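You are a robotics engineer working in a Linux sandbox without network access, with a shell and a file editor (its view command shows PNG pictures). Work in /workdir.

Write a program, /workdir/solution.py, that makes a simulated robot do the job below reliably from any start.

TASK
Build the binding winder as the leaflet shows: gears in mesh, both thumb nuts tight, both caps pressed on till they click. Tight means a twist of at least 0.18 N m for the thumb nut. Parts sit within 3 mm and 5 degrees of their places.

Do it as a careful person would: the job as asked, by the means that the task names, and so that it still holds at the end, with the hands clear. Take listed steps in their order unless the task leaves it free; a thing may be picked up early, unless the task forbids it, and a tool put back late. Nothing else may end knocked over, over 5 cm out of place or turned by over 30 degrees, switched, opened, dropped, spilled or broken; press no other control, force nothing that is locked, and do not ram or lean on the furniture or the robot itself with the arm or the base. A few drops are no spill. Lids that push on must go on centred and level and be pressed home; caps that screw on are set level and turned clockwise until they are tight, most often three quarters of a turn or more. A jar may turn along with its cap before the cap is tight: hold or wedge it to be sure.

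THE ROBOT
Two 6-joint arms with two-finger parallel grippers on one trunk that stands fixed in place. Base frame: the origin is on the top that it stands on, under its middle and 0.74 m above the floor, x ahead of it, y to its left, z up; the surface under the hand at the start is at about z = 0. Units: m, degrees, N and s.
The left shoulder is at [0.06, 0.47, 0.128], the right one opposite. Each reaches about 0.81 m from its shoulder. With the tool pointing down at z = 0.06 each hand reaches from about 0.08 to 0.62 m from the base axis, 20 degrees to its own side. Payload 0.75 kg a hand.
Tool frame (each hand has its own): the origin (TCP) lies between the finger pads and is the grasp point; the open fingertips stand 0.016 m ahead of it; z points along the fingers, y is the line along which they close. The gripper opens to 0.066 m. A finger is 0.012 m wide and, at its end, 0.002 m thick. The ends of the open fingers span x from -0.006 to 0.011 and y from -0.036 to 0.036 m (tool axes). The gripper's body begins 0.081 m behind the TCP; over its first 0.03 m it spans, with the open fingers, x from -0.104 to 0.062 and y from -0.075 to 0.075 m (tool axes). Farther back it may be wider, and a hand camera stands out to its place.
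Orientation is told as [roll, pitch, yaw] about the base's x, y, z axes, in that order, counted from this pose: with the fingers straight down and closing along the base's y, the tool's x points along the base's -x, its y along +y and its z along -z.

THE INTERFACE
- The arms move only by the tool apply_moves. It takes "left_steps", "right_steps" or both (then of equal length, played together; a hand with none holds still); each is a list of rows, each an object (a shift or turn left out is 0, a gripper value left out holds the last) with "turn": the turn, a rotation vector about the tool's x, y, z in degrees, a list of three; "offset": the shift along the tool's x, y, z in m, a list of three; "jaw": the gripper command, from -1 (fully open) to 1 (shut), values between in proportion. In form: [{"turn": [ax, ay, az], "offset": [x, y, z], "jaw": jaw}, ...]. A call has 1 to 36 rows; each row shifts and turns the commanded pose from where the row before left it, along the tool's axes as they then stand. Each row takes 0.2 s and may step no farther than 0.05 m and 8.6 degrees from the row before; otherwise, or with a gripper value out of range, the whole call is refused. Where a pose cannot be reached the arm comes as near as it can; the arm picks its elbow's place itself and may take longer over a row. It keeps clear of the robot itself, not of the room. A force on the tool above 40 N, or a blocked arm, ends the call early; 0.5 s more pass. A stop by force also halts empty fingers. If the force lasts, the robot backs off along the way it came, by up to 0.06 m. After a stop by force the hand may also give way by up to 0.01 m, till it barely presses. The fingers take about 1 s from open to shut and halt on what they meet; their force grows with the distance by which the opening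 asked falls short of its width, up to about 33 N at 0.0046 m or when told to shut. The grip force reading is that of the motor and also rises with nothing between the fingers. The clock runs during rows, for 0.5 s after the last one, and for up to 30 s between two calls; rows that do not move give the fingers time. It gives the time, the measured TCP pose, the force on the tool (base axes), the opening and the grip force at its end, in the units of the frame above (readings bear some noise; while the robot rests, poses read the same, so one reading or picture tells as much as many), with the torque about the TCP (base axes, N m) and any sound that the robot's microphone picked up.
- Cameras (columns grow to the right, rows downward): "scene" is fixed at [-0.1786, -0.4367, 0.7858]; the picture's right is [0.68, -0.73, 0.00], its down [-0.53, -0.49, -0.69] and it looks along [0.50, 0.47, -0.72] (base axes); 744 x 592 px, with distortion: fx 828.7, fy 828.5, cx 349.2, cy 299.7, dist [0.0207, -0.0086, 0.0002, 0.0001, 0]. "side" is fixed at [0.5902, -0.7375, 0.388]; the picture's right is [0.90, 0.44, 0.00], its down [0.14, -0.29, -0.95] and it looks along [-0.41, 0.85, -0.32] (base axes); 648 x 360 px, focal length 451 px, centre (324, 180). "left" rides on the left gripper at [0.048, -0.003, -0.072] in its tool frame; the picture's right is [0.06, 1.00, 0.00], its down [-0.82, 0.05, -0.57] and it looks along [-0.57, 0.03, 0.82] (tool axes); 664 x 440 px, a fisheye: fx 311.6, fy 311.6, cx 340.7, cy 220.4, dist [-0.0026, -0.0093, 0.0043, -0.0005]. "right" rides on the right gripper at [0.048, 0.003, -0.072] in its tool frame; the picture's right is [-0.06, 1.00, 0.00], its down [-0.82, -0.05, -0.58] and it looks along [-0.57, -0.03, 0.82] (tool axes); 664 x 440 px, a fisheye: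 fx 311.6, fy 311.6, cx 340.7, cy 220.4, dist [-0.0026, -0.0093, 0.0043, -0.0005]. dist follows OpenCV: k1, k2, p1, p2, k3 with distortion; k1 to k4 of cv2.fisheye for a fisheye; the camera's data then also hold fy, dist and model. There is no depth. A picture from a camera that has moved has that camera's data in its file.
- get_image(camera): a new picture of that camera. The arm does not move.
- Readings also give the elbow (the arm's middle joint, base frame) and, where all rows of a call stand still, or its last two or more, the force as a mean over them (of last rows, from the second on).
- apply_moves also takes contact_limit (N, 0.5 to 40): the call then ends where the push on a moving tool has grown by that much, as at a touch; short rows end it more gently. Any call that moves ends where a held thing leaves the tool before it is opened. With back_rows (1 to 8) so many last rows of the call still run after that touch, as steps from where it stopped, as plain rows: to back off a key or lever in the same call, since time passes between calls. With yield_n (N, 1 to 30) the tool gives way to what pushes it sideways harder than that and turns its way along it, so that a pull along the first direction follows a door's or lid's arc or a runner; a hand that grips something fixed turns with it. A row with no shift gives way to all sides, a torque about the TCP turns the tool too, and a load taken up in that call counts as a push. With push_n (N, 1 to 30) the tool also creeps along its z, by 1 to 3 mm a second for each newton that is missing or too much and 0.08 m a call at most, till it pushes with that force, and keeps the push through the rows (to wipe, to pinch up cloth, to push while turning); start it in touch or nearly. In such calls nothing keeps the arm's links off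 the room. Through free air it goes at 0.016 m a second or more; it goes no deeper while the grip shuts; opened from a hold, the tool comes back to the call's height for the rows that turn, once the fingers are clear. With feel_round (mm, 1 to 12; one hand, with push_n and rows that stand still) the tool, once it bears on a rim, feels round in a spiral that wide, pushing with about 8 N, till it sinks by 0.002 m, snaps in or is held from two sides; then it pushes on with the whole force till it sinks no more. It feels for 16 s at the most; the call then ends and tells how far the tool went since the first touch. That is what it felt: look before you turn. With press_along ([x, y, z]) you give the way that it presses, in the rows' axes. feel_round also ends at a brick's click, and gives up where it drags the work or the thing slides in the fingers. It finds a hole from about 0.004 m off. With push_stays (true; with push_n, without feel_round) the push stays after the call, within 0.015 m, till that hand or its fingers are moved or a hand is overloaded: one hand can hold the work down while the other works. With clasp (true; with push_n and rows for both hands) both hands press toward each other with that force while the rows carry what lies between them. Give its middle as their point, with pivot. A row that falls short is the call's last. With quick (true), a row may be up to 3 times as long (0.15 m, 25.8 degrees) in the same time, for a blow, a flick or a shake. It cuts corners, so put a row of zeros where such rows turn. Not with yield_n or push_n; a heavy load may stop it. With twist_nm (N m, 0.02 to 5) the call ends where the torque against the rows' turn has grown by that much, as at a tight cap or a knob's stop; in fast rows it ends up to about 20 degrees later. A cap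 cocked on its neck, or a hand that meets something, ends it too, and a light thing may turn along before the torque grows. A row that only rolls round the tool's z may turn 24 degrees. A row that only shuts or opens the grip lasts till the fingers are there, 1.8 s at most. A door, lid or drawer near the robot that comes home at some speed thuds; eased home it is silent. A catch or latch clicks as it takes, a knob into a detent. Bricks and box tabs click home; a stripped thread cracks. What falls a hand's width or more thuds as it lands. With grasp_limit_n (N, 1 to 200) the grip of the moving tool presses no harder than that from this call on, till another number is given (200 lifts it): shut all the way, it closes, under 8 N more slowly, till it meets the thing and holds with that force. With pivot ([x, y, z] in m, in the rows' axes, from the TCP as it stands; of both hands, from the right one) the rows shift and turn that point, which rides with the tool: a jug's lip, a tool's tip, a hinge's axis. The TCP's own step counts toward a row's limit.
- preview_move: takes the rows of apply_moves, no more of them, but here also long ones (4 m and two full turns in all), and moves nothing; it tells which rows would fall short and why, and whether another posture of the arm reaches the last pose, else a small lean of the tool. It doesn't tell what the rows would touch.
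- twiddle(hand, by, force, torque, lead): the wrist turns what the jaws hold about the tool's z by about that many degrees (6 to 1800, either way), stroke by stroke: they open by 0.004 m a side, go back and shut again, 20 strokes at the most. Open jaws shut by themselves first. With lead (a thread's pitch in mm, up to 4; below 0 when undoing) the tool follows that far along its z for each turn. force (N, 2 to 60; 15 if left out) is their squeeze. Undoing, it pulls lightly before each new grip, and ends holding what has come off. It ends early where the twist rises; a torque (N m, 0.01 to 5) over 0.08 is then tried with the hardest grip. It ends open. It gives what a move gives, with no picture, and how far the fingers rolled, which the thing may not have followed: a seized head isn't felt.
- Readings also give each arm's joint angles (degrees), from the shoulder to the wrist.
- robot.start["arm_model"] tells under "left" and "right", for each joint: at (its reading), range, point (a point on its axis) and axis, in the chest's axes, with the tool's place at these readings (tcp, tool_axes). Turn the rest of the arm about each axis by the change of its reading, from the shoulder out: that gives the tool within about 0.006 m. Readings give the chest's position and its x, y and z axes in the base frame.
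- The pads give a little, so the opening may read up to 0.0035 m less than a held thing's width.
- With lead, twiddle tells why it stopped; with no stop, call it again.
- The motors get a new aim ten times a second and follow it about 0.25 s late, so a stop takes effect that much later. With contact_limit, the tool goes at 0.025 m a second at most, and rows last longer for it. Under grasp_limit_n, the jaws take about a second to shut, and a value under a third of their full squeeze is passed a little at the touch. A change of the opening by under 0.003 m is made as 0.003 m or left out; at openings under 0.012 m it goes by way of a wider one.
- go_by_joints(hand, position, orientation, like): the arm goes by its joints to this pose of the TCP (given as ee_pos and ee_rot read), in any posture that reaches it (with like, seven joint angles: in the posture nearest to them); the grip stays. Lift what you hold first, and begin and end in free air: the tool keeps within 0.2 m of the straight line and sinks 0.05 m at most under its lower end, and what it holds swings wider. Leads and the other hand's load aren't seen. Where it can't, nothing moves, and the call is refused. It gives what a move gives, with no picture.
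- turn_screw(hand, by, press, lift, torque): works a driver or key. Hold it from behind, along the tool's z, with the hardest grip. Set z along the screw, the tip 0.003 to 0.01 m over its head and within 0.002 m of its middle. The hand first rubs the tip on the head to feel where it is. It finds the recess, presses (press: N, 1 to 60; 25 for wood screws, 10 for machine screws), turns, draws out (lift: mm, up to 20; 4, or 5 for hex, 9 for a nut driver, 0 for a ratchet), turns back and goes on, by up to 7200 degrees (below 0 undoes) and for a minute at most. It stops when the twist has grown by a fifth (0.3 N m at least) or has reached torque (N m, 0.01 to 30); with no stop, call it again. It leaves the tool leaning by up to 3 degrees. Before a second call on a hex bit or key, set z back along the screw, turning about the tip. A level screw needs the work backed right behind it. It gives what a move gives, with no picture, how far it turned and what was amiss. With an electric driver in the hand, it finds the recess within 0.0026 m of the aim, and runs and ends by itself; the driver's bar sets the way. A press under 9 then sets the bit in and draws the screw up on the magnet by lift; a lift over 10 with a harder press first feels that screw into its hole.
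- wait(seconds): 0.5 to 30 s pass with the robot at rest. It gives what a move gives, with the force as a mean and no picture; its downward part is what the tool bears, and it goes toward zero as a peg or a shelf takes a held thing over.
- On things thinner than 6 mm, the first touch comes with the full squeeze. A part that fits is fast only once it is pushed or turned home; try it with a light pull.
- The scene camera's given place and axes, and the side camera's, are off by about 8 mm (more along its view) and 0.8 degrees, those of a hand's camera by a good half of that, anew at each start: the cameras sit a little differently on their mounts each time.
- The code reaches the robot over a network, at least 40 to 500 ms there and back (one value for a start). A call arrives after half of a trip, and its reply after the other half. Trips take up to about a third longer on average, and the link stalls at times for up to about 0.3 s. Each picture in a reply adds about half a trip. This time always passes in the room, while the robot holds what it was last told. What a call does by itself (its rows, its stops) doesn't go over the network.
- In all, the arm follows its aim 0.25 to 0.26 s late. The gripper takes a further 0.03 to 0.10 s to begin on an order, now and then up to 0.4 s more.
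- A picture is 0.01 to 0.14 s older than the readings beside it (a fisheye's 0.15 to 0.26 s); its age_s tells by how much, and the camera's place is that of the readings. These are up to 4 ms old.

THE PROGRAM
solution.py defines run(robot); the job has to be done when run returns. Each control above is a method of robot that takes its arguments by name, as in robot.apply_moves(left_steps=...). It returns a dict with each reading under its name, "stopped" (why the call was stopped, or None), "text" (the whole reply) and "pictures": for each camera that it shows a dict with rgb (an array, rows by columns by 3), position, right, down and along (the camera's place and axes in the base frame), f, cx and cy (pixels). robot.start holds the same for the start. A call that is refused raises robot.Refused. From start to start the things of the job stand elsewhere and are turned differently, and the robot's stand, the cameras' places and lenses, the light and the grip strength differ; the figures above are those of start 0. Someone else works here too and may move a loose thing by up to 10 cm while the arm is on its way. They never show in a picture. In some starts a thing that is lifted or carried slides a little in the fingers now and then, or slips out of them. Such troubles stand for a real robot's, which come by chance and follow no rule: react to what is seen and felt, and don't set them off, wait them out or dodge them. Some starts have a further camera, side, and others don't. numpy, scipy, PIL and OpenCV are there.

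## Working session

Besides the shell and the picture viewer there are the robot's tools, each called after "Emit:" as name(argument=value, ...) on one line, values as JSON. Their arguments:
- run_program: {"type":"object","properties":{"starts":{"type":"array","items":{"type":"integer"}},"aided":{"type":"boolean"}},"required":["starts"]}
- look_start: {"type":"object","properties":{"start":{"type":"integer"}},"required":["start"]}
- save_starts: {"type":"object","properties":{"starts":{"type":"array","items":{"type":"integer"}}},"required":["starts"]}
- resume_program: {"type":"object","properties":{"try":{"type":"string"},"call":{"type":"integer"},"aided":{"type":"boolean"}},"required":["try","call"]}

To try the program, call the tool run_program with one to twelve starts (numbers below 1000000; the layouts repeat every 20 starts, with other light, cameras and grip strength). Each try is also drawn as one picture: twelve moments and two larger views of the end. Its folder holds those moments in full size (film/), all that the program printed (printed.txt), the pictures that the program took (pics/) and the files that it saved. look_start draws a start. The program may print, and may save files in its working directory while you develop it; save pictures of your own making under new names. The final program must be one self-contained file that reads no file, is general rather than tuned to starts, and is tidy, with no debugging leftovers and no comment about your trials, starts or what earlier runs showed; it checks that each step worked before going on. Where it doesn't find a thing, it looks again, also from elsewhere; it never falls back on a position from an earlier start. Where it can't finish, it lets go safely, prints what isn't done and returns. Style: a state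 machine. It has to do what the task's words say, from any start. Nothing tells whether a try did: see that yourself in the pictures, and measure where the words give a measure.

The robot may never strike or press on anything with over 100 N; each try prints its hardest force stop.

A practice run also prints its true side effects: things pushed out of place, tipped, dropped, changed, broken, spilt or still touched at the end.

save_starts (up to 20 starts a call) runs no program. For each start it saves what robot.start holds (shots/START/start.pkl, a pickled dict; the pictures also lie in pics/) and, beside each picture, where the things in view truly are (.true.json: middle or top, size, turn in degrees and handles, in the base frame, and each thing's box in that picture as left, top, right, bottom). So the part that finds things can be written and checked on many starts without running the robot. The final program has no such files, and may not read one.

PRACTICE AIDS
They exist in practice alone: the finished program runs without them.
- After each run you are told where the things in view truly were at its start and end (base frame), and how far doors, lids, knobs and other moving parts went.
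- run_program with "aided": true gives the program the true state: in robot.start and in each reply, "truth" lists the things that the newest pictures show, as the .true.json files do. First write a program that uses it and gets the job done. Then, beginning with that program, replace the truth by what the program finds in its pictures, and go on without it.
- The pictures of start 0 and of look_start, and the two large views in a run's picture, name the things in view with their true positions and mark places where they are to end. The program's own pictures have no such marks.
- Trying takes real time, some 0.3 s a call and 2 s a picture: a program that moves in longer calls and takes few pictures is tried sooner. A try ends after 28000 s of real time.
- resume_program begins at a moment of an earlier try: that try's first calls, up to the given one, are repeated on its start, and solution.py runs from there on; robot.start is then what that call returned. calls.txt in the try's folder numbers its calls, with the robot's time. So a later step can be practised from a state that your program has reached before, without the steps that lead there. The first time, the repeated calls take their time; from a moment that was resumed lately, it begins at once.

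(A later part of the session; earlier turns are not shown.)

```bash
cd /workdir && wc -l src/*.py && cat src/90_job.py
```

```text
   166 src/10_geometry.py
   190 src/20_shapes.py
   182 src/30_view.py
   100 src/40_parts.py
   114 src/50_kinematics.py
   245 src/55_arm.py
   225 src/60_scene.py
   203 src/65_kit.py
   247 src/67_search.py
   151 src/70_plan.py
   277 src/80_skills.py
   213 src/90_job.py
  2313 total


# ---------------------------------------------------------------- the job

class Job:
    """A state machine: each state is a method that does its step and returns the next state."""
    VIEWPOINTS = {"left": ((0.28, 0.08, 0.19, 0, 0), (0.42, 0.2, 0.16, 10, 10), (0.40, 0.40, 0.16, -30, 15),
                           (0.22, 0.36, 0.15, 0, 35), (0.2, 0.16, 0.17, -20, 25)),
                  "right": ((0.28, -0.05, 0.19, 0, 0), (0.42, -0.1, 0.16, -10, 10), (0.42, -0.27, 0.16, 30, 15),
                            (0.22, -0.24, 0.15, 0, 30), (0.21, -0.04, 0.16, 20, 25))}
    PATIENCE = 8

    def __init__(self, robot):
        self.robot = robot
        self.parts = kit()
        self.worker = Worker(robot, self.parts)
        self.scene, self.finder, self.planner = self.worker.scene, self.worker.finder, self.worker.planner
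        self.arm = self.worker.arms[0]
        self.part = self.move = None
        self.setbacks = self.misfits = self.picks = 0

    def run(self):
        state = self.survey
        while state:
            say("==", state.__name__, self.part and self.part.name, self.arm.reply["clock"])
            try:
                state = state()
            except (Trouble, self.robot.Refused, np.linalg.LinAlgError) as trouble:
                print(f"{state.__name__}: {trouble}")
                say("TROUBLE", trouble)
                self.setbacks += 1
                state = self.recover if self.setbacks <= self.PATIENCE else self.finish

    def viewpoints(self, turned=0, place=None):
        """Arms with poses from which their cameras cover the board and the table round it, or else one place."""
        close = place is not None and [(place[0], place[1] + aside, 0.15, 0, 10) for aside in (-0.03, 0.03)]
        return [(arm, hand_at(x, y, z + abs(turned) / 2000, yaw + turned, lean)) for arm in self.worker.arms
                for x, y, z, yaw, lean in close or self.VIEWPOINTS[arm.side] if not arm.load]

    def views_from(self, viewpoints):
        for arm, tool in viewpoints:
            try:
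                self.worker.travel(arm, tool, WIDE_OPEN)
            except Stopped:
                raise
            except Trouble as trouble:
                say("no view", trouble)
                continue
            self.arm = arm
            view = self.worker.look(arm)
            if view.oriented:
                yield view

    def survey(self):
        """Finds the board, the base and the parts, and calibrates both arms on the way."""
        arms = self.worker.arms
        for arm in arms:
            arm.find_mount(self.robot.start["pictures"][arm.side])
        views = list(self.views_from(self.viewpoints(15 * self.setbacks * (-1) ** self.setbacks)))
        if min(len(arm.calibration.sightings) for arm in arms) < 3:
            raise Trouble("the board and the base were not seen well enough")
        self.scene.complete(arms, views)
        self.finder.vote(self.scene.base, views)
        for part in self.parts:
            self.finder.find(part, views, views)
        return self.choose

    def choose(self):
        """Takes up the next part in the leaflet's order, once all parts have been found."""
        self.setbacks = self.picks = 0
        self.planner.shunned = []
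        self.part = next((part for part in self.parts if part.pose is None), None)
        if self.part:
            return self.search
        plate, nuts = self.parts[3], [part for part in self.parts if isinstance(part, Nut)]
        if not plate.done:
            self.scene.sticks.put(plate.pose if self.scene.sticks.pose is None else self.scene.sticks.pose)
            places = sorted((nut.pose for nut in nuts), key=lambda T: (inv(self.scene.base.pose) @ T)[1, 3])
            for nut, place in zip(nuts, places):
                nut.put(place)
        self.part = next((part for part in self.parts if not part.done), None)
        return self.prepare if self.part else self.finish

    def search(self):
        """Looks for the part, and for the base if that has gone, first near where they were."""
        part, held = self.part, self.part.carrier in self.worker.arms
        if not held:
            part.forget()
        near = (self.scene.base.pose if held or part.last_seen is None else part.last_seen)[:3, 3]
        views = []
        for turned in (0, 40, -40):
            part.dropped |= turned != 0
            nearest_arm = min(self.worker.arms, key=lambda arm: norm(arm.chain.points[1] - near) - 0.1 * (arm is self.arm))
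            viewpoints = [pair for pair in self.viewpoints(turned, near) if pair[0] is nearest_arm]
            viewpoints += sorted(self.viewpoints(turned), key=lambda pair: norm(pair[1][:2, 3] - near[:2]) + 0.08 * (pair[0] is not nearest_arm))
            for view in self.views_from(viewpoints):
                views.append(view)
                if not held:
                    self.finder.find(part, views, [view], 0.52 if turned < 0 else 0.6)
                if part.pose is not None and not self.scene.base_lost and (held or len(self.finder.showing(views, part.pose)) > 1):
                    return self.mount if held else self.check if part.over_seat(self.scene.base) else self.resume
        self.setbacks += 2
        raise Trouble(f"the {'base' if self.scene.base_lost else part.name} was not found")

    def resume(self):
        turn_has_come = all(part.done for part in self.parts[:self.parts.index(self.part)])
        return self.prepare if turn_has_come and all(part.pose is not None for part in self.parts) else self.choose

    def prepare(self):
        """A reel or a crank in the hand hides the square that it goes on, so the square is looked at first."""
        if isinstance(self.part, Reel):
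            self.arm = self.worker.inspect(self.part.mate)
        return self.plan

    def plan(self):
        part = self.part
        self.picks += 1
        if self.picks > 2 * self.PATIENCE:
            return self.finish
        self.move = self.planner.righting(part) if fallen(part.pose) else self.planner.route(part)
        move = self.move; say(move.arm.side, move.to_seat, "lean", np.degrees(np.arccos(-move.grasp[2, 2])), "at", part.pose[:3, 3] / MM, tilt_of(part.pose) / DEG, "yaw", yaw_of(part.pose @ move.grasp @ pose(FINGERS_DOWN)) / DEG, yaw_of(move.goal @ move.grasp @ pose(FINGERS_DOWN)) / DEG)
        return self.pick

    def pick(self):
        self.arm, self.misfits = self.move.arm, 0
        self.planner.shunned.append((self.arm, self.part.pose @ self.move.grasp))
        self.worker.take(self.arm, self.part, self.move.grasp)
        self.planner.shunned.pop()
        return self.mount if self.move.to_seat else self.turn_over if fallen(self.part.pose) else self.hand_over

    def turn_over(self):
        self.worker.put_down(self.arm, self.move.goal)
        return self.search

    def hand_over(self):
        """Leaves the part where it can be taken better."""
        arm, part = self.arm, self.part
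        goals = self.move.goal @ spin(UP, span(90, 15) * DEG)
        goal = self.planner.best_goal(arm, part, inv(part.local), goals[np.argsort(np.abs(span(90, 15)))][:3])[0]
        self.worker.put_down(arm, self.planner.nearby_spot(arm) if goal is None else goal)
        return self.plan

    def put_aside(self):
        self.planner.shunned.append((self.arm, self.move.goal @ self.move.grasp))
        self.worker.put_down(self.arm, self.planner.nearby_spot(self.arm))
        return self.search

    def mount(self):
        self.arm = self.part.carrier
        self.misfits += 1
        self.worker.mount(self.arm)
        self.worker.let_go(self.arm, self.scene.base)
        return self.check

    def check(self):
        """Sees how the part sits on its pin."""
        part, base = self.part, self.scene.base
        if norm((self.arm.tool - part.pose)[:2, 3]) > 60 * MM:
            self.arm, tool = self.planner.from_above(part)
            self.worker.travel(self.arm, shift(UP * (part.height(base) + part.headroom())) @ tool)
        if not self.finder.follow_seated(part, self.worker.look(self.arm)):
            raise Trouble(f"the {part.name} is not on its pin")
        height, tilt = part.height(base), tilt_of(part.pose)
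        say("check", self.worker.seat_error(part), part.fastened)
        if height < 2.5 * MM and tilt < 3 * DEG and (part.fastened or not part.needs_fastening):
            part.put(base.pose @ upright(part.seat, yaw_of(inv(base.pose) @ part.pose)), base)
            part.done = True
            return self.choose
        if part.needs_fastening and height < part.gates[0] - 1.5 * MM:
            return self.fasten
        self.setbacks += 1
        return self.plan if self.setbacks <= self.PATIENCE else self.finish

    def fasten(self):
        self.setbacks += 1
        if self.setbacks > self.PATIENCE:
            return self.finish
        part = self.part
        part.fastened = False
        self.arm = (self.worker.tighten if isinstance(part, Nut) else self.worker.press)(part)
        if part.fastened:
            part.put(self.scene.base.pose @ shift(part.seat), self.scene.base)
        return self.check

    def recover(self):
        """Gets the hands clear of the work and goes on from how things stand."""
        for arm in self.worker.arms:
            self.worker.back_off(arm)
        if not self.scene.mapped:
            return self.survey
        if self.part.carrier not in self.worker.arms or self.scene.base_lost:
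            return self.search
        self.arm = self.part.carrier
        return self.mount if self.misfits < 2 and self.move.to_seat else self.put_aside

    def finish(self):
        """Puts down what is still held, takes the hands away and tells what is not done."""
        for arm in self.worker.arms:
            for step in (self.worker.back_off, self.put_away, self.worker.park):
                try:
                    step(arm)
                except (Trouble, self.robot.Refused) as trouble:
                    print(f"finish: {trouble}")
        left = [part.name for part in self.parts if not part.done]
        print("Not done: " + ", ".join(left) if left else "The winder is built.")

    def put_away(self, arm):
        if arm.load:
            self.worker.put_down(arm, self.planner.nearby_spot(arm))


def run(robot):
    Job(robot).run()
```

```bash
cd /workdir && cat src/80_skills.py
```

```text
# ---------------------------------------------------------------- skills

def hand_at(x, y, z, yaw=0, lean=0):
    return upright((x, y, z), yaw * DEG) @ spin(Y, lean * DEG) @ pose(FINGERS_DOWN)


class Worker:
    """Looks at, takes, carries and fits the parts with two arms, one at a time."""
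    PARKING = {"left": hand_at(0.39, 0.36, 0.19, -15), "right": hand_at(0.39, -0.34, 0.19, 15)}
    STROKE = 160 * DEG
    SNUG, TIGHT = 0.15, (0.25,) * 3 + (0.23,) * 3 + (0.21,) * 3

    def __init__(self, robot, parts):
        self.parts = parts
        self.scene = Scene(parts)
        self.finder = Finder(self.scene)
        self.arms = [Arm(robot, side) for side in self.PARKING]
        self.planner = Planner(self.scene, self.arms)

    # ------------------------------------------------------------ getting about

    def look(self, arm):
        """Takes a picture, and brings the arm's calibration and the winder's pose up to date."""
        view = arm.picture()
        if self.scene.orient(arm, view) or len(arm.calibration.sightings) > 3:
            self.scene.track_base(view)
            for part in self.parts:
                if part.carrier is self.scene.base:
                    self.finder.follow_turn(part, view)
        return view

    def park(self, arm):
        goal = self.PARKING[arm.side]
        if norm((arm.tool - goal)[:3, 3]) > 50 * MM:
            arm.go(self.planner.way(arm, goal, arm.gap))

    def make_room(self, arm):
        for other in self.arms:
            if other is not arm:
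                self.park(other)

    def travel(self, arm, goal, gap=None):
        self.make_room(arm)
        arm.go(self.planner.way(arm, goal, max(gap or 0, arm.gap)), gap=gap)

    def rise(self, arm, height):
        """Goes straight up, as far as the arm can."""
        arm.move(arm.raised(arm.tool[None], arm.tool[2, 3] + height)[0], pace=10 * MM)

    def back_off(self, arm):
        """After a setback: forgets a load that is gone, lets go of whatever is fixed, and gains height."""
        arm.pause()
        if isinstance(arm.load, Cap) and arm.clicked:
            arm.load.fastened = True
            self.let_go(arm, self.scene.base)
        if arm.load and not arm.holds():
            arm.load.forget()
            arm.load.dropped = True
            arm.load = None
        if arm.holds() and not arm.load:
            arm.grip(arm.gap + 12 * MM)
        if self.scene.mapped and arm.tool[2, 3] < 0.14:
            self.rise(arm, 35 * MM)

    # ------------------------------------------------------------ taking and leaving

    def spot_again(self, arm, part, reach):
        view, was = self.look(arm), part.pose
        if not self.finder.follow(part, view, reach) or norm((part.pose - was)[:3, 3]) > 5 * MM:
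            raise Trouble(f"the {part.name} is not where it was")

    @staticmethod
    def close_on(arm, part):
        arm.grip(0)
        say("grip", arm.gap / MM) if arm.load or not isinstance(part, Nut) else 0
        if abs(arm.gap - part.width + MM) > 3.5 * MM:
            arm.grip(part.opening())
            raise Trouble(f"the fingers did not get the {part.name}")

    def take(self, arm, part, grasp):
        above = shift(footing(part.pose)[:, 2] @ part.pose[:3, :3] * part.headroom()) @ grasp
        self.travel(arm, part.pose @ above, part.opening())
        self.spot_again(arm, part, 9 * MM)
        arm.go(np.vstack([arm.line(arm.tool, part.pose @ above, 5 * MM),
                          arm.line(part.pose @ above, part.pose @ grasp, 10 * MM)]))
        self.spot_again(arm, part, 3 * MM)
        arm.settle(part.pose @ grasp, sideways=1.3 * MM, upward=MM, twist=1.5 * DEG, run_up=0)
        self.close_on(arm, part)
        part.put(part.pose, arm)
        arm.load, arm.clicked = part, False
        arm.move(shift(UP * 12 * MM) @ arm.tool, pace=5 * MM)
        self.finder.vote(part, [self.check_load(arm)])

    def check_load(self, arm):
        """Sees how the part lies in the fingers now."""
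        part = arm.load
        if not arm.holds():
            raise Trouble(f"the {part.name} has slipped out of the {arm.side} hand")
        view = self.look(arm)
        if not self.finder.follow_held(part, view):
            raise Trouble(f"the {part.name} has shifted in the {arm.side} hand")
        return view

    def let_go(self, arm, carrier=None):
        part, arm.load = arm.load, None
        part.put(part.pose, carrier)
        arm.relax()
        arm.grip(arm.gap + 15 * MM)
        self.rise(arm, part.headroom())

    def lower(self, arm, goal, most):
        """Lets the load down to a pose in stages, and bears on it with up to `most` newtons where it sticks."""
        part, force = arm.load, 0
        while force <= most and not arm.clicked:
            left = part.pose[2, 3] - goal[2, 3]
            if left < 0.6 * MM:
                break
            if force:
                arm.bear(part.local[:3, 3], force)
            else:
                arm.move(shift(UP * max(left - 7 * MM, 0)) @ goal @ inv(part.local), pace=3 * MM, free=False)
            say("  lower", left / MM, force, (part.pose - goal)[:3, 3] / MM, np.array(arm.reply[arm.side + "_wrist_force"]))
            force = 0 if part.pose[2, 3] - goal[2, 3] < left - 3 * MM else force + 4

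    def put_down(self, arm, place):
        part = arm.load
        self.travel(arm, shift(UP * 25 * MM) @ place @ inv(part.local))
        self.finder.follow_held(part, self.look(arm))
        self.lower(arm, shift(-UP * MM) @ place, 4)
        self.let_go(arm)
        if tilt_of(place) < DEG:
            part.put(upright((*part.pose[:2, 3], place[2, 3]), yaw_of(part.pose)))

    # ------------------------------------------------------------ fitting

    def inspect(self, gear):
        """Looks from close above at how a seated gear's square is turned."""
        arm, tool = self.planner.from_above(gear)
        self.travel(arm, shift(UP * gear.headroom()) @ tool, WIDE_OPEN)
        view = self.look(arm)
        self.finder.vote(gear, [view])
        self.finder.follow_turn(gear, view)
        say("inspect", yaw_of(gear.pose) / DEG)
        return arm

    def above_seat(self, part, height, offset=np.eye(4)):
        return shift(UP * height) @ part.nearest_seat(self.scene.base) @ offset

    def aim_at_pin(self, arm, gate, offset):
        """Holds the part just above the tip of its pin."""
        part = arm.load
        arm.move(self.above_seat(part, gate + 4 * MM) @ inv(part.local), pace=4 * MM)
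        self.check_load(arm)
        if self.scene.base_lost:
            raise Trouble("the base is not where it was")
        foot = part.local[:3, 3]
        goal = shift(-3 * MM * arm.sinking_way(foot)) @ self.above_seat(part, gate, offset)
        arm.settle(goal @ inv(part.local), foot, sideways=part.aim, twist=part.twist)
        say("aimed", self.seat_error(part))

    def aim_at_teeth(self, arm, gate, offset):
        """Turns a gear on its axle, just above its mate's teeth."""
        part = arm.load
        self.lower(arm, self.above_seat(part, gate + 5 * MM), 4)
        arm.move(self.above_seat(part, gate + 3 * MM, offset) @ inv(part.local), pace=2 * MM, free=False)
        say("meshing", self.seat_error(part))

    def slips_over(self, arm, gate, offset):
        """Sinks the part and, unless it has strayed, leans on it lightly; tells whether it has gone past the gate."""
        part, base = arm.load, self.scene.base
        foot = part.local[:3, 3]

        def past():
            return arm.clicked or part.height(base) < gate - 2.4 * MM
        arm.sink(foot, part.height(base) - gate + 3 * MM, free=False)
        for force in (3, 6):
            astray = norm((part.pose - self.above_seat(part, gate, offset))[:2, 3]) > 1.1 * MM
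            if past() or astray and part.height(base) > gate - 0.8 * MM:
                break
            say("  bear", self.seat_error(part)[3:])
            arm.bear(foot, force)
        say("gate", gate / MM, self.seat_error(part), "PASS" if past() and part.over_seat(base) else "MISS")
        return arm.clicked or past() and part.over_seat(base)

    def mount(self, arm):
        """Brings the load to its seat, or as far down as it goes without being screwed."""
        part, base = arm.load, self.scene.base
        seat = self.planner.best_goal(arm, part, inv(part.local), part.seats(base))[0]
        if seat is None:
            raise Trouble(f"the {part.name} cannot be fitted with this grasp")
        self.travel(arm, shift(UP * (part.gates[0] + 18 * MM)) @ seat @ inv(part.local))
        self.check_load(arm)
        for number, gate in enumerate(part.gates):
            for offset in part.offsets(number):
                (self.aim_at_teeth if number else self.aim_at_pin)(arm, gate, offset)
                if self.slips_over(arm, gate, offset):
                    break
            else:
                raise Trouble(f"the {part.name} does not slip onto its place")
        self.lower(arm, self.above_seat(part, part.rest), part.push)
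        say("seated", self.seat_error(part), arm.clicked)
        if isinstance(part, Crank):
            self.point_crank(arm)
        part.fastened = arm.clicked and isinstance(part, Cap)
        if not part.fastened:
            arm.relax()
            self.finder.follow_held(part, self.look(arm))
            if not part.over_seat(base) or part.height(base) > max(part.rest, 0) + 3.5 * MM:
                raise Trouble(f"the {part.name} does not go down")

    def point_crank(self, arm):
        """Turns the seated crank, and the gears with it, to point as in the leaflet."""
        crank = arm.load
        off = wrap(crank.heading - yaw_of(inv(self.scene.base.pose) @ crank.pose))
        if abs(off) > 2 * DEG and crank.height(self.scene.base) < 3 * MM:
            arm.move(crank.pose @ spin(UP, off) @ inv(crank.local), free=False)
            crank.mate.put(crank.mate.pose @ spin(UP, off), self.scene.base)

    def seat_error(self, part): return nudge_of(inv(part.nearest_seat(self.scene.base)) @ part.pose) / spreads(1, 1)  # say(

    # ------------------------------------------------------------ fastening

    def grip_nut(self, arm, nut):
        """Takes a nut on its stud at a height that suits all of its travel."""
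        self.look(arm)
        if self.scene.base_lost:
            raise Trouble("the base is not where it was")
        place = apply(self.scene.base.pose, nut.seat + UP * (nut.rest + 2 * MM))
        tool = upright(place, yaw_of(arm.tool @ pose(FINGERS_DOWN))) @ pose(FINGERS_DOWN) @ shift(-nut.pinch)
        arm.settle(tool, nut.pinch, sideways=0.8 * MM, upward=MM, twist=5 * DEG)
        self.close_on(arm, nut)

    def tighten(self, nut):
        """Runs a nut down in quick strokes until it is snug, then turns it slowly until it has twice borne a twist that
        makes it tight."""
        arm, tool = self.planner.from_above(nut)
        self.travel(arm, shift(UP * (nut.rest + 30 * MM)) @ tool, nut.opening())
        snug, twists, proofs = False, list(self.TIGHT), 0
        for _ in range(20):
            arm.roll((-25 * DEG if snug else -self.STROKE) - arm.rolled, 23 * DEG)
            self.grip_nut(arm, nut)
            arm.bear(nut.pinch, 1 if snug else 4)
            begun = arm.q[5]  # say(
            if snug:
                twist = twists.pop(0)
                stopped = arm.roll(50 * DEG, 1.5 * DEG, twist_nm=twist)
                say("slow", (arm.q[5] - begun) / DEG, arm.twist * 100, arm.gap / MM, stopped)
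                if stopped:
                    arm.roll(5 * DEG, DEG)
                    say("final", (arm.q[5] - begun) / DEG, arm.twist * 100)
                proofs += stopped + (arm.twist > twist)
                nut.fastened, snug = proofs > 1, proofs or len(twists) % 3
            else:
                snug = arm.roll(self.STROKE - arm.rolled, 15 * DEG, twist_nm=self.SNUG)
                say("stroke", (arm.q[5] - begun) / DEG, arm.twist * 100, arm.gap / MM, snug, (apply(arm.tool, nut.pinch) - apply(self.scene.base.pose, nut.seat)) / MM)
            arm.grip(nut.opening())
            if nut.fastened or not twists:
                break
        self.rise(arm, nut.headroom())
        return arm

    def press(self, cap):
        """Pushes a cap that sits on its peg home with the shut fingers."""
        arm, tool = self.planner.from_above(cap)
        top = cap.height(self.scene.base) + cap.solid.height - cap.tips
        self.travel(arm, shift(UP * (top + 20 * MM)) @ tool, 0)
        arm.settle(shift(UP * (top + 3 * MM)) @ tool, sideways=MM, twist=5 * DEG)
        arm.clicked = False
        arm.sink(FINGERTIP, 4 * MM, free=False)
        for force in range(4, cap.push + 1, 4):
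            if not arm.clicked:
                arm.bear(FINGERTIP, force)
        cap.fastened = arm.clicked
        self.rise(arm, 45 * MM)
        return arm
```

```bash
cd /workdir && cat src/55_arm.py src/65_kit.py
```

```text
# ---------------------------------------------------------------- arms

class Arm:
    """Moves one arm by true poses, leading each joint's aim by as much as friction holds that joint back."""
    LEAD = np.array([0.12, 0.75, 0.3, 0.15, 0.15, 0.15]) * DEG
    SLACK = np.array([0.01, 0.02, 0.02, 0.04, 0.04, 0.1]) * DEG
    SHOULDER, ELBOW, WRIST = 1, 2, [3, 4, 5]
    SHOULDER_SPRING, ELBOW_SPRING = 265, 227
    WAIST_STOP = 76 * DEG

    def __init__(self, robot, side):
        start = robot.start
        self.robot, self.side = robot, side
        self.chain = Chain(start["arm_model"][side], frame(start["chest axes"], start["chest position"]))
        self.calibration = Calibration(self.chain)
        self.roll_sign = np.sign(self.chain.axes[5] @ self.chain.tool[:3, 2])
        self.shut = self.clicked = False
        self.note(start)
        self.aim, self.aim_known = self.q, True
        self.sag = np.array([0, -0.2, 0, 0, 0, 0]) * DEG
        self.mount = self.told_mount = inv(self.read) @ View(start["pictures"][side]).pose
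        self.pictures, self.cast = 1, np.ones(3, np.float32)
        self.load = None

    def note(self, reply):
        rot = Rotation.from_euler("xyz", reply[f"{self.side}_ee_rot"], degrees=True).as_matrix()
        self.read = pose(rot @ FINGERS_DOWN, reply[f"{self.side}_ee_pos"])
        self.q = self.chain.inverse(self.read)
        self.gap = reply[f"{self.side}_finger_gap"]
        self.twist = -self.read[:3, 2] @ reply[f"{self.side}_torque"]
        self.clicked |= any(sound in str(reply.get("heard")) for sound in ("snap", "click"))
        self.reply = reply  # say(
        if reply.get("heard"): say("HEARD", reply["heard"])

    @property
    def tool(self):
        return self.calibration.tool(self.q)

    pose = tool

    def room(self, poses):
        """How far the joints stay from their ends, and the arm from being stretched, from the trunk and from swinging
        its elbow out beyond its foot, where a wall may be; an angle, below zero where the arm may not go."""
        q = self.calibration.joints(poses)
        shoulder, elbow = self.chain.points[1:3]
        swung = apply(self.chain.links(q + self.calibration.x[:6])[1], elbow)
        inboard = (abs(shoulder[1]) + 15 * MM - np.abs(swung[..., 1])) / (100 * MM)
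        margins = self.chain.room(q) - 3 * DEG, q[..., 2] - 27 * DEG, 3 * (self.WAIST_STOP - np.abs(q[..., 0])), inboard
        return np.nan_to_num(np.min(margins, 0), nan=-1.0)

    def allows(self, poses, slack=2 * DEG):
        """Whether the arm may pass through these poses; out of a bad place it may go by any way that is no worse."""
        return self.room(poses).min() > min(self.room(self.tool), 0) - slack

    def rows(self, aims):
        """The rows that take the aim through these joint angles."""
        commands = self.chain.forward(np.vstack([self.aim, aims]))
        rows = []
        for a, b in zip(commands, commands[1:]):
            size = nudge_of(inv(a) @ b)
            pieces = between(a, b, np.linspace(0, 1, 2 + int(max(norm(size[:3]) / (8.4 * DEG), norm(size[3:]) / 0.049))))
            rows += [{"turn": (x[:3] / DEG).tolist(), "offset": x[3:].tolist()}
                     for x in nudge_of(inv(pieces[:-1]) @ pieces[1:])]
        return rows

    def play(self, rows, **limits):
        """Plays rows; gives the reason if they were stopped."""
        for first in range(0, len(rows), 36):
            reply = self.robot.apply_moves(**{f"{self.side}_steps": rows[first:first + 36]}, **limits)
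            self.note(reply)
            stopped = reply["stopped"] or next((key for key in reply if "out of reach" in key), None)
            if stopped:
                self.aim, self.aim_known = self.q, False
                return stopped
        return None

    def follow(self, path, gap=None, free=True):
        """Goes through joint angles, a row for each. Moves through free air teach it how the joints sag."""
        q, aim, way, aims = self.q, self.q + self.sag, np.zeros(6), []
        rate = np.where(np.abs(path[-1] - q) > 2 * DEG, 0.8, 0.5)
        for target in path:
            moving = np.abs(target - q) > self.SLACK
            way = np.where(moving, np.sign(target - q), way)
            aim = np.where(moving, target + self.sag + way * self.LEAD, aim)
            q = np.where(moving, target, q)
            aims.append(aim)
        rows = self.rows(aims)
        if gap is not None:
            rows[0]["jaw"], self.shut = self.jaw(gap), gap == 0
        stopped = self.play(rows + [{}])
        if stopped:
            raise Stopped(f"the {self.side} hand was stopped: {stopped}")
        self.aim = aim
        surprise = free * (way != 0) * (q - self.q)
        if self.aim_known:
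            self.sag = self.sag + rate * np.clip(surprise, -DEG, DEG)
        else:
            self.aim, self.aim_known = aim - surprise, bool(free and way[:3].all())

    @staticmethod
    def line(a, b, pace):
        """Poses on the straight way from a to b, easing in and out."""
        size = nudge_of(inv(a) @ b)
        return between(a, b, eased(max(norm(size[:3]) / (6.5 * DEG), norm(size[3:]) / pace)))

    def sweep(self, a, b):
        """Like a line, but the hand turns the way round that its joints allow."""
        ends = self.calibration.joints(np.array([a, b]))
        if np.isnan(ends).any():
            return np.array([a, b])
        swing = max(np.abs(ends[1] - ends[0]).max(), norm(turn_of(a[:3, :3].T @ b[:3, :3])))
        share = eased(max(swing / (6.5 * DEG), norm((b - a)[:3, 3]) / (30 * MM)))[:, None]
        turned = self.calibration.tool(ends[0] + share * (ends[1] - ends[0]))
        return pose(turned[:, :3, :3], a[:3, 3] + share * (b - a)[:3, 3])

    def swing(self, a, b):
        """The way from a to b on which the joints turn evenly."""
        ends = self.calibration.joints(np.array([a, b]))
        if np.isnan(ends).any():
            return np.array([a, b])
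        share = eased(max(np.abs(ends[1] - ends[0]).max() / (5 * DEG), norm((b - a)[:3, 3]) / (25 * MM)))[:, None]
        return self.calibration.tool(ends[0] + share * (ends[1] - ends[0]))

    def raised(self, poses, level):
        """These poses, each lifted towards a level as far as the arm can go."""
        rises = np.maximum(level - poses[:, 2, 3], 0)[:, None] * np.linspace(0, 1, 13)
        steps = shift(rises[..., None] * UP) @ poses[:, None]
        able = np.cumprod(self.room(steps)[:, 1:] > -DEG, 1)
        return steps[np.arange(len(poses)), able.sum(1)]

    def go(self, poses, **how):
        if not self.allows(poses, 2.5 * DEG):
            raise Trouble(f"the {self.side} hand cannot reach that far")
        self.follow(self.calibration.joints(poses), **how)

    def move(self, goal, pace=15 * MM, **how):
        self.go(self.line(self.tool, goal, pace), **how)

    def slopes(self, point):
        """How a point that rides with the tool shifts, and how the tool's yaw turns, for each joint."""
        varied = self.calibration.tool(self.q + 1e-5 * np.eye(6))
        shifts = apply(varied, point) - apply(self.tool, point)
        return np.c_[shifts, turn_of(varied[:, :3, :3] @ self.tool[:3, :3].T)[:, 2]].T / 1e-5

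    def trim(self, joints, changes, **how):
        """Moves a few joints, by a row for each of the changes, while friction keeps the others where they are."""
        steps = np.zeros((len(changes), 6))
        steps[:, joints] = changes
        self.follow(self.q + steps, **how)

    def sink(self, point, depth, **how):
        """Lowers a point by the shoulder alone, which keeps it on a known line."""
        self.trim(self.SHOULDER, np.linspace(0.2, 1, 5) * -depth / self.slopes(point)[2, self.SHOULDER], **how)

    def sinking_way(self, point):
        way = self.slopes(point)[:3, self.SHOULDER]
        return -way / way[2]

    def bear(self, point, force):
        """Presses a point straight down by winding up the shoulder, and the elbow where its friction would give."""
        joints = [self.SHOULDER, self.ELBOW]
        torques = -self.slopes(point)[2, joints] * (force, max(force - 5, 0.5))
        self.trim(joints, np.linspace(0.25, 1, 4)[:, None] * torques / (self.SHOULDER_SPRING, self.ELBOW_SPRING), free=False)

    def relax(self):
        self.follow(self.q[None])

    def settle(self, tool, point=FINGERTIP, sideways=0.5 * MM, upward=1.2 * MM, twist=0.6 * DEG, run_up=DEG):
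        """Corrects until a point that rides with the tool has come to its place. The last bit is done by the wrist,
        in one quick step after a run-up, for its joints stick in small steps."""
        for leeway in np.linspace(1, 2, 12):
            miss = apply(tool, point) - apply(self.tool, point)
            askew = turn_of(tool[:3, :3] @ self.tool[:3, :3].T)
            say("   settle", miss / MM, askew / DEG)
            if miss[2] < -6 * MM and norm(miss[:2]) > 2.5 * MM * leeway:
                self.move(shift(-UP * miss[2]) @ tool, pace=2 * MM)
            elif norm(askew[:2]) > 1.3 * DEG * leeway or max(norm(miss[:2]), abs(miss[2])) > 4 * MM:
                self.move(tool, pace=2 * MM)
                if apply(self.tool, point)[2] > apply(tool, point)[2] + 7 * MM:
                    raise Trouble(f"something is in the way of the {self.side} hand")
            elif abs(miss[2]) > upward * leeway:
                self.sink(point, -miss[2])
            elif norm(miss[:2]) > sideways * leeway or abs(askew[2]) > twist * leeway:
                slopes = self.slopes(point)[np.ix_([0, 1, 3], self.WRIST)]
                step = np.linalg.solve(slopes, np.r_[miss[:2], askew[2]])
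                step *= norm((slopes * step).T / (sideways, sideways, twist)) > 0.6
                back = -np.sign(step) * run_up * (np.abs(step) < 1.2 * DEG)
                self.trim(self.WRIST, [back, back, step])
            else:
                break

    @property
    def rolled(self):
        return self.roll_sign * self.aim[5]

    def roll(self, angle, step, **limits):
        """Turns the last joint alone, clockwise seen from behind. Tells whether the twist has stopped it."""
        count = int(abs(angle) / step + 0.999) or 1
        stopped = self.play([{"turn": [0, 0, angle / count / DEG]}] * count + [{}], **limits)
        if not stopped:
            self.aim = self.aim + np.eye(6)[5] * self.roll_sign * angle
        elif "torque" not in stopped:
            raise Stopped(f"the {self.side} hand was stopped: {stopped}")
        return bool(stopped)

    @staticmethod
    def jaw(gap):
        return float(np.clip(1 - 2 * gap / WIDE_OPEN, -1, 1))

    def grip(self, gap):
        self.shut = gap == 0
        self.play([{"jaw": self.jaw(gap)}, {}])

    def holds(self):
        return self.shut and self.gap > 2.5 * MM

    def pause(self):
        self.note(self.robot.wait(seconds=0.5))

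    def picture(self):
        """A picture of the hand's camera, with the pose that the calibration expects and the fingers masked."""
        view = View(self.robot.get_image(camera=self.side)["pictures"][self.side])
        self.pictures += 1
        drift = nudge_of(inv(self.told_mount) @ inv(self.read) @ view.pose)
        if norm(drift[3:]) < 1.2 * MM:
            self.told_mount = self.told_mount @ nudge(drift / self.pictures)
        self.q = self.chain.inverse(view.pose @ inv(self.told_mount))
        view.pose, view.cast = self.tool @ self.mount, self.cast
        hidden = np.zeros(view.clear.shape, np.uint8)
        for outline in both_fingers(FINGER_OUTLINE, self.gap):
            points = np.linspace(outline, np.roll(outline, -1, 0), 8, axis=1).reshape(-1, 3)
            cv2.fillPoly(hidden, [np.int32(view.project(apply(inv(self.mount), points)))], 1)
        view.free = view.clear & (cv2.dilate(hidden, np.ones((5, 5), np.uint8)) == 0)
        return view

    def find_mount(self, picture):
        """Measures how the camera sits on the hand from where it sees the open fingers."""
        view, edges, told = View(picture), finger_edges(self.gap), inv(self.told_mount)
        guesses = shift(lattice(span(10, 1.25), span(10, 1.25), span(18, 2)) * MM) @ told
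        guess = guesses[np.argmax(view.match(edges[::2], guesses, 3))]
        fit = Fit([(view, np.eye(4), lambda eye: edges)], guess, stiffness(0.5, 4), centre=told)
        self.mount = inv(fit.pose)
        return fit.share > 0.5



# ---------------------------------------------------------------- the parts and where they belong

class Tumble(typing.NamedTuple):
    """How a part can fall over, in degrees and mm: the tilts at which it then lies, the yaws towards which it can tip,
    the point at which the fingers take it to turn it back, and its width there."""
    tilts: tuple = ()
    ways: tuple = range(0, 360, 45)
    grip: tuple = (0, 0, 0)
    width: float = 0.0


class Part(Thing):
    """A piece of the kit; its dimensions are given in mm.

    paint, mark: its colour, and the circle that it is spotted by (y, z, radius, radius of the paint)
    seat: its place along and above the base
    width, tips: how wide it is where the fingers take it, and how high their tips then are
    gates: the heights above the seat at which it has to slip over something
    mate: the gear that it meshes with or sits on"""
    trial_yaws = near_yaws = (0,)
    grasp_yaws = np.arange(0, 360, 15)
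    leans = (0, 15, -15, 25, -25, 35, -35)
    pinch = FINGERTIP
    aim, twist, sway, swing = 0.5 * MM, 3 * DEG, 0.4, 4
    raised, close_up = (0,), None
    rest, push, needs_fastening = 0.0, 8, False

    def __init__(self, name, solid, paint, mark, seat, width, tips, gates, mate=None, tumble=Tumble()):
        super().__init__(name, solid)
        self.paint, self.mark, self.mark_radii = paint, np.array([0, *mark[:2]]) * MM, np.array(mark[2:]) * MM
        self.seat = np.array([0, *seat]) * MM
        self.girth, self.tips, self.gates = width * MM, tips * MM, np.array(gates) * MM
        self.mate, self.tumble = mate, tumble
        self.fastened = self.done = self.dropped = False

    @property
    def width(self):
        return self.tumble.width * MM if fallen(self.pose) else self.girth

    def yaws(self, base):
        """The yaws, counted from the base's, at which it fits."""
        return np.arange(0, 360, 15) * DEG

    def seats(self, base):
        return base.pose @ upright(self.seat, self.yaws(base))

    def nearest_seat(self, base):
        seats = self.seats(base)
        return seats[np.argmin(np.abs(yaw_of(inv(seats) @ self.pose)))]

    def height(self, base):
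        return self.pose[2, 3] - base.pose[2, 3] - self.seat[2]

    def stops(self):
        """The heights above its seat at which it can come to rest on its pin."""
        return {0.0, abs(self.rest), *self.gates}

    def over_seat(self, base):
        return not fallen(self.pose) and norm(apply(inv(base.pose), self.pose[:3, 3])[:2] - self.seat[:2]) < 3 * MM

    def grasps(self, leans):
        """Poses of the tool in the part's frame, and how far each leans."""
        yaw, lean = lattice(self.grasp_yaws, leans).T * DEG
        height = self.tips + 5.5 * MM * np.abs(np.sin(lean))
        return upright(height[:, None] * UP, yaw) @ spin(Y, lean) @ pose(FINGERS_DOWN) @ shift(-self.pinch), lean

    def pivots(self):
        """Frames about whose y axes it tips over; the fingers close along them to turn it back."""
        return upright(np.array(self.tumble.grip) * MM, np.array(self.tumble.ways) * DEG)

    def lying(self, pivot, tilt):
        """Its pose on level ground at the origin when it is tipped about a pivot."""
        return self.grounded(spin(Y, tilt) @ inv(pivot))

    def grounded(self, T):
        return shift(-UP * apply(T, self.solid.rims)[:, 2].min()) @ T

    def lies(self):
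        return [self.lying(pivot, tilt * DEG) for tilt in self.tumble.tilts for pivot in self.pivots()[:2]]

    @staticmethod
    def pivot_grasps(pivot, tilt):
        """Poses of the tool that point about down when the part is tipped by this much, and how far each leans then."""
        yaw, lean = lattice((0, 180), span(30, 5)).T * DEG
        return pivot @ spin(Y, lean - tilt) @ spin(UP, yaw) @ pose(FINGERS_DOWN) @ shift(UP * MM - FINGERTIP), lean

    def opening(self):
        return min(self.width + 14 * MM, WIDE_OPEN)

    def headroom(self):
        """How far above the grasp the open fingers are clear of it."""
        return max(self.solid.height - self.tips + 12 * MM, 45 * MM)

    def offsets(self, gate):
        """Where to aim, try after try, when it catches at a gate."""
        return [np.eye(4)] * 2 + [upright(apply(spin(UP, 2.4 * k), X * (0.7 + 0.12 * k) * MM)) for k in range(8)]


class Gear(Part):
    twist, sway = 0.6 * DEG, 2

    def __init__(self, *args, **kw):
        super().__init__(*args, **kw)
        self.pitch = self.solid.prisms[0].pitch
        self.trial_yaws = self.near_yaws = self.pitch * np.array([0, 1, -1]) / 3
        if isinstance(self.solid.prisms[2], Block):
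            self.lookalikes, self.telltale = np.arange(0, 89 * DEG, self.pitch), Solid(*self.solid.prisms[2:4])

    def yaws(self, base):
        if self.mate is None:
            return np.arange(4) * np.pi / 2
        ahead = wrap(yaw_of(inv(base.pose) @ self.mate.pose) - np.pi / 2, self.mate.pitch) / self.mate.pitch
        return -np.pi / 2 + self.pitch * (np.arange(round(2 * np.pi / self.pitch)) + 0.5 - ahead)

    def offsets(self, gate):
        return spin(UP, self.pitch * np.array([0, 0, 1, -1, 2, -2, 3, -3, 4]) / 8) if gate else super().offsets(gate)


class Plate(Part):
    trial_yaws = np.arange(0, 360, 3) * DEG
    grasp_yaws = (90, 270)
    leans = (0, 10, -10, 20, -20)
    twist, sway = 0.2 * DEG, 2
    raised = (12 * MM, 0)

    def __init__(self, *args):
        super().__init__(*args)
        self.lookalikes, self.telltale = (0, np.pi), Solid(PLATE.prisms[3])

    def yaws(self, base):
        return np.zeros(1)


class Puck(Part):
    """A round part whose two ends look alike but for the hole in its foot. From close up its rounded rim is a blur, and
    its outline hardly tells how it tilts."""
    swing = 0.4

    def __init__(self, *args):
        super().__init__(*args)
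        width, height = self.girth / MM, self.solid.height / MM
        self.close_up = Solid(Disc(width, 0, height, count=60, fillet=self.solid.prisms[0].fillet / MM, rims="Tbs"))
        self.tumble = Tumble((90,), grip=(0, 0, height / 2), width=width)


class Nut(Puck):
    pinch = FINGERTIP * UP
    rest, push, needs_fastening = 5.8 * MM, 4, True

    def stops(self):
        return {*np.linspace(0, self.rest, 4), *self.gates}


class Reel(Part):
    trial_yaws = np.arange(-45, 45, 10) * DEG
    twist, sway = 0.8 * DEG, 2

    def yaws(self, base):
        return yaw_of(inv(base.pose) @ self.mate.pose) + np.arange(4) * np.pi / 2

    def offsets(self, gate):
        return spin(UP, np.array([0, 0, 0, 0, 4, -4, 8, -8, 0, 0]) * DEG) @ super().offsets(gate)


class Crank(Reel):
    trial_yaws = np.arange(0, 360, 8) * DEG
    heading = -np.pi / 2

    def yaws(self, base):
        yaws = super().yaws(base)
        return yaws[[np.argmax(np.cos(yaws - self.heading))]]

    def grasps(self, leans):
        """Only those that keep the hand clear of its arm and its knob."""
        grasps, leans = super().grasps(leans)
        hands = [apply(shift(UP * up * MM) @ grasps, hand_points(self.opening())) for up in range(0, 36, 6)]
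        clear = self.solid.distance(np.array(hands)).min((0, 2)) > 4.5 * MM
        return grasps[clear], leans[clear]


class Cap(Puck):
    aim = 0.3 * MM
    rest, push, needs_fastening = -2 * MM, 24, True


def kit():
    """The parts in the leaflet's order."""
    large = Gear("large gear", LARGE_GEAR, "red", (0, 10, 35.5, 26), (-51.5, 18), 19.6, 13.5, (22.2,))
    middle = Gear("middle gear", MIDDLE_GEAR, "white", (0, 10, 23.5, 16), (9, 18), 20, 13, (28.2, 10), large,
                  Tumble((90, 180), np.arange(11.25, 360, 45), (0, 0, 5), 52.5))
    small = Gear("small gear", SMALL_GEAR, "yellow", (0, 10, 17.5, 12), (51.5, 18), 19.6, 13.5, (22.2, 10), middle,
                 Tumble((107.5,), range(15, 360, 30), (0, 0, 21), 19.6))
    return [large, middle, small,
            Plate("bridge plate", PLATE, "white", (51.5, 8.2, 10.8, 15), (0, 40.1), 40, 0.5, (18,)),
            *(Nut("thumb nut", NUT, "yellow", (0, 15.5, 12.9, 8), (y, 48.3), 25.9, 4, (9.8,)) for y in STUDS),
            Reel("reel", REEL, "white", (0, 23.7, 28, 18), (51.5, 49.3), 56.1, 15, (24,), small,
                 Tumble((90,), grip=(0, 0, 11.8), width=53.5)),
            Crank("crank", CRANK, "black", (0, 13.4, 12.8, 9.5), (-51.5, 49.5), 25.7, 3.5, (13.8,), large,
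                  Tumble((90,), (85, -85), (43.9, 0, 22), 17.8)),
            Cap("crank cap", CRANK_CAP, "black", (0, 12.8, 9.3, 5), (-51.5, 63.3), 18.6, 3.5, (6.9,), large),
            Cap("reel cap", REEL_CAP, "green", (0, 12.9, 13.8, 8), (51.5, 73.3), 27.7, 3.5, (6.9,), small)]
```

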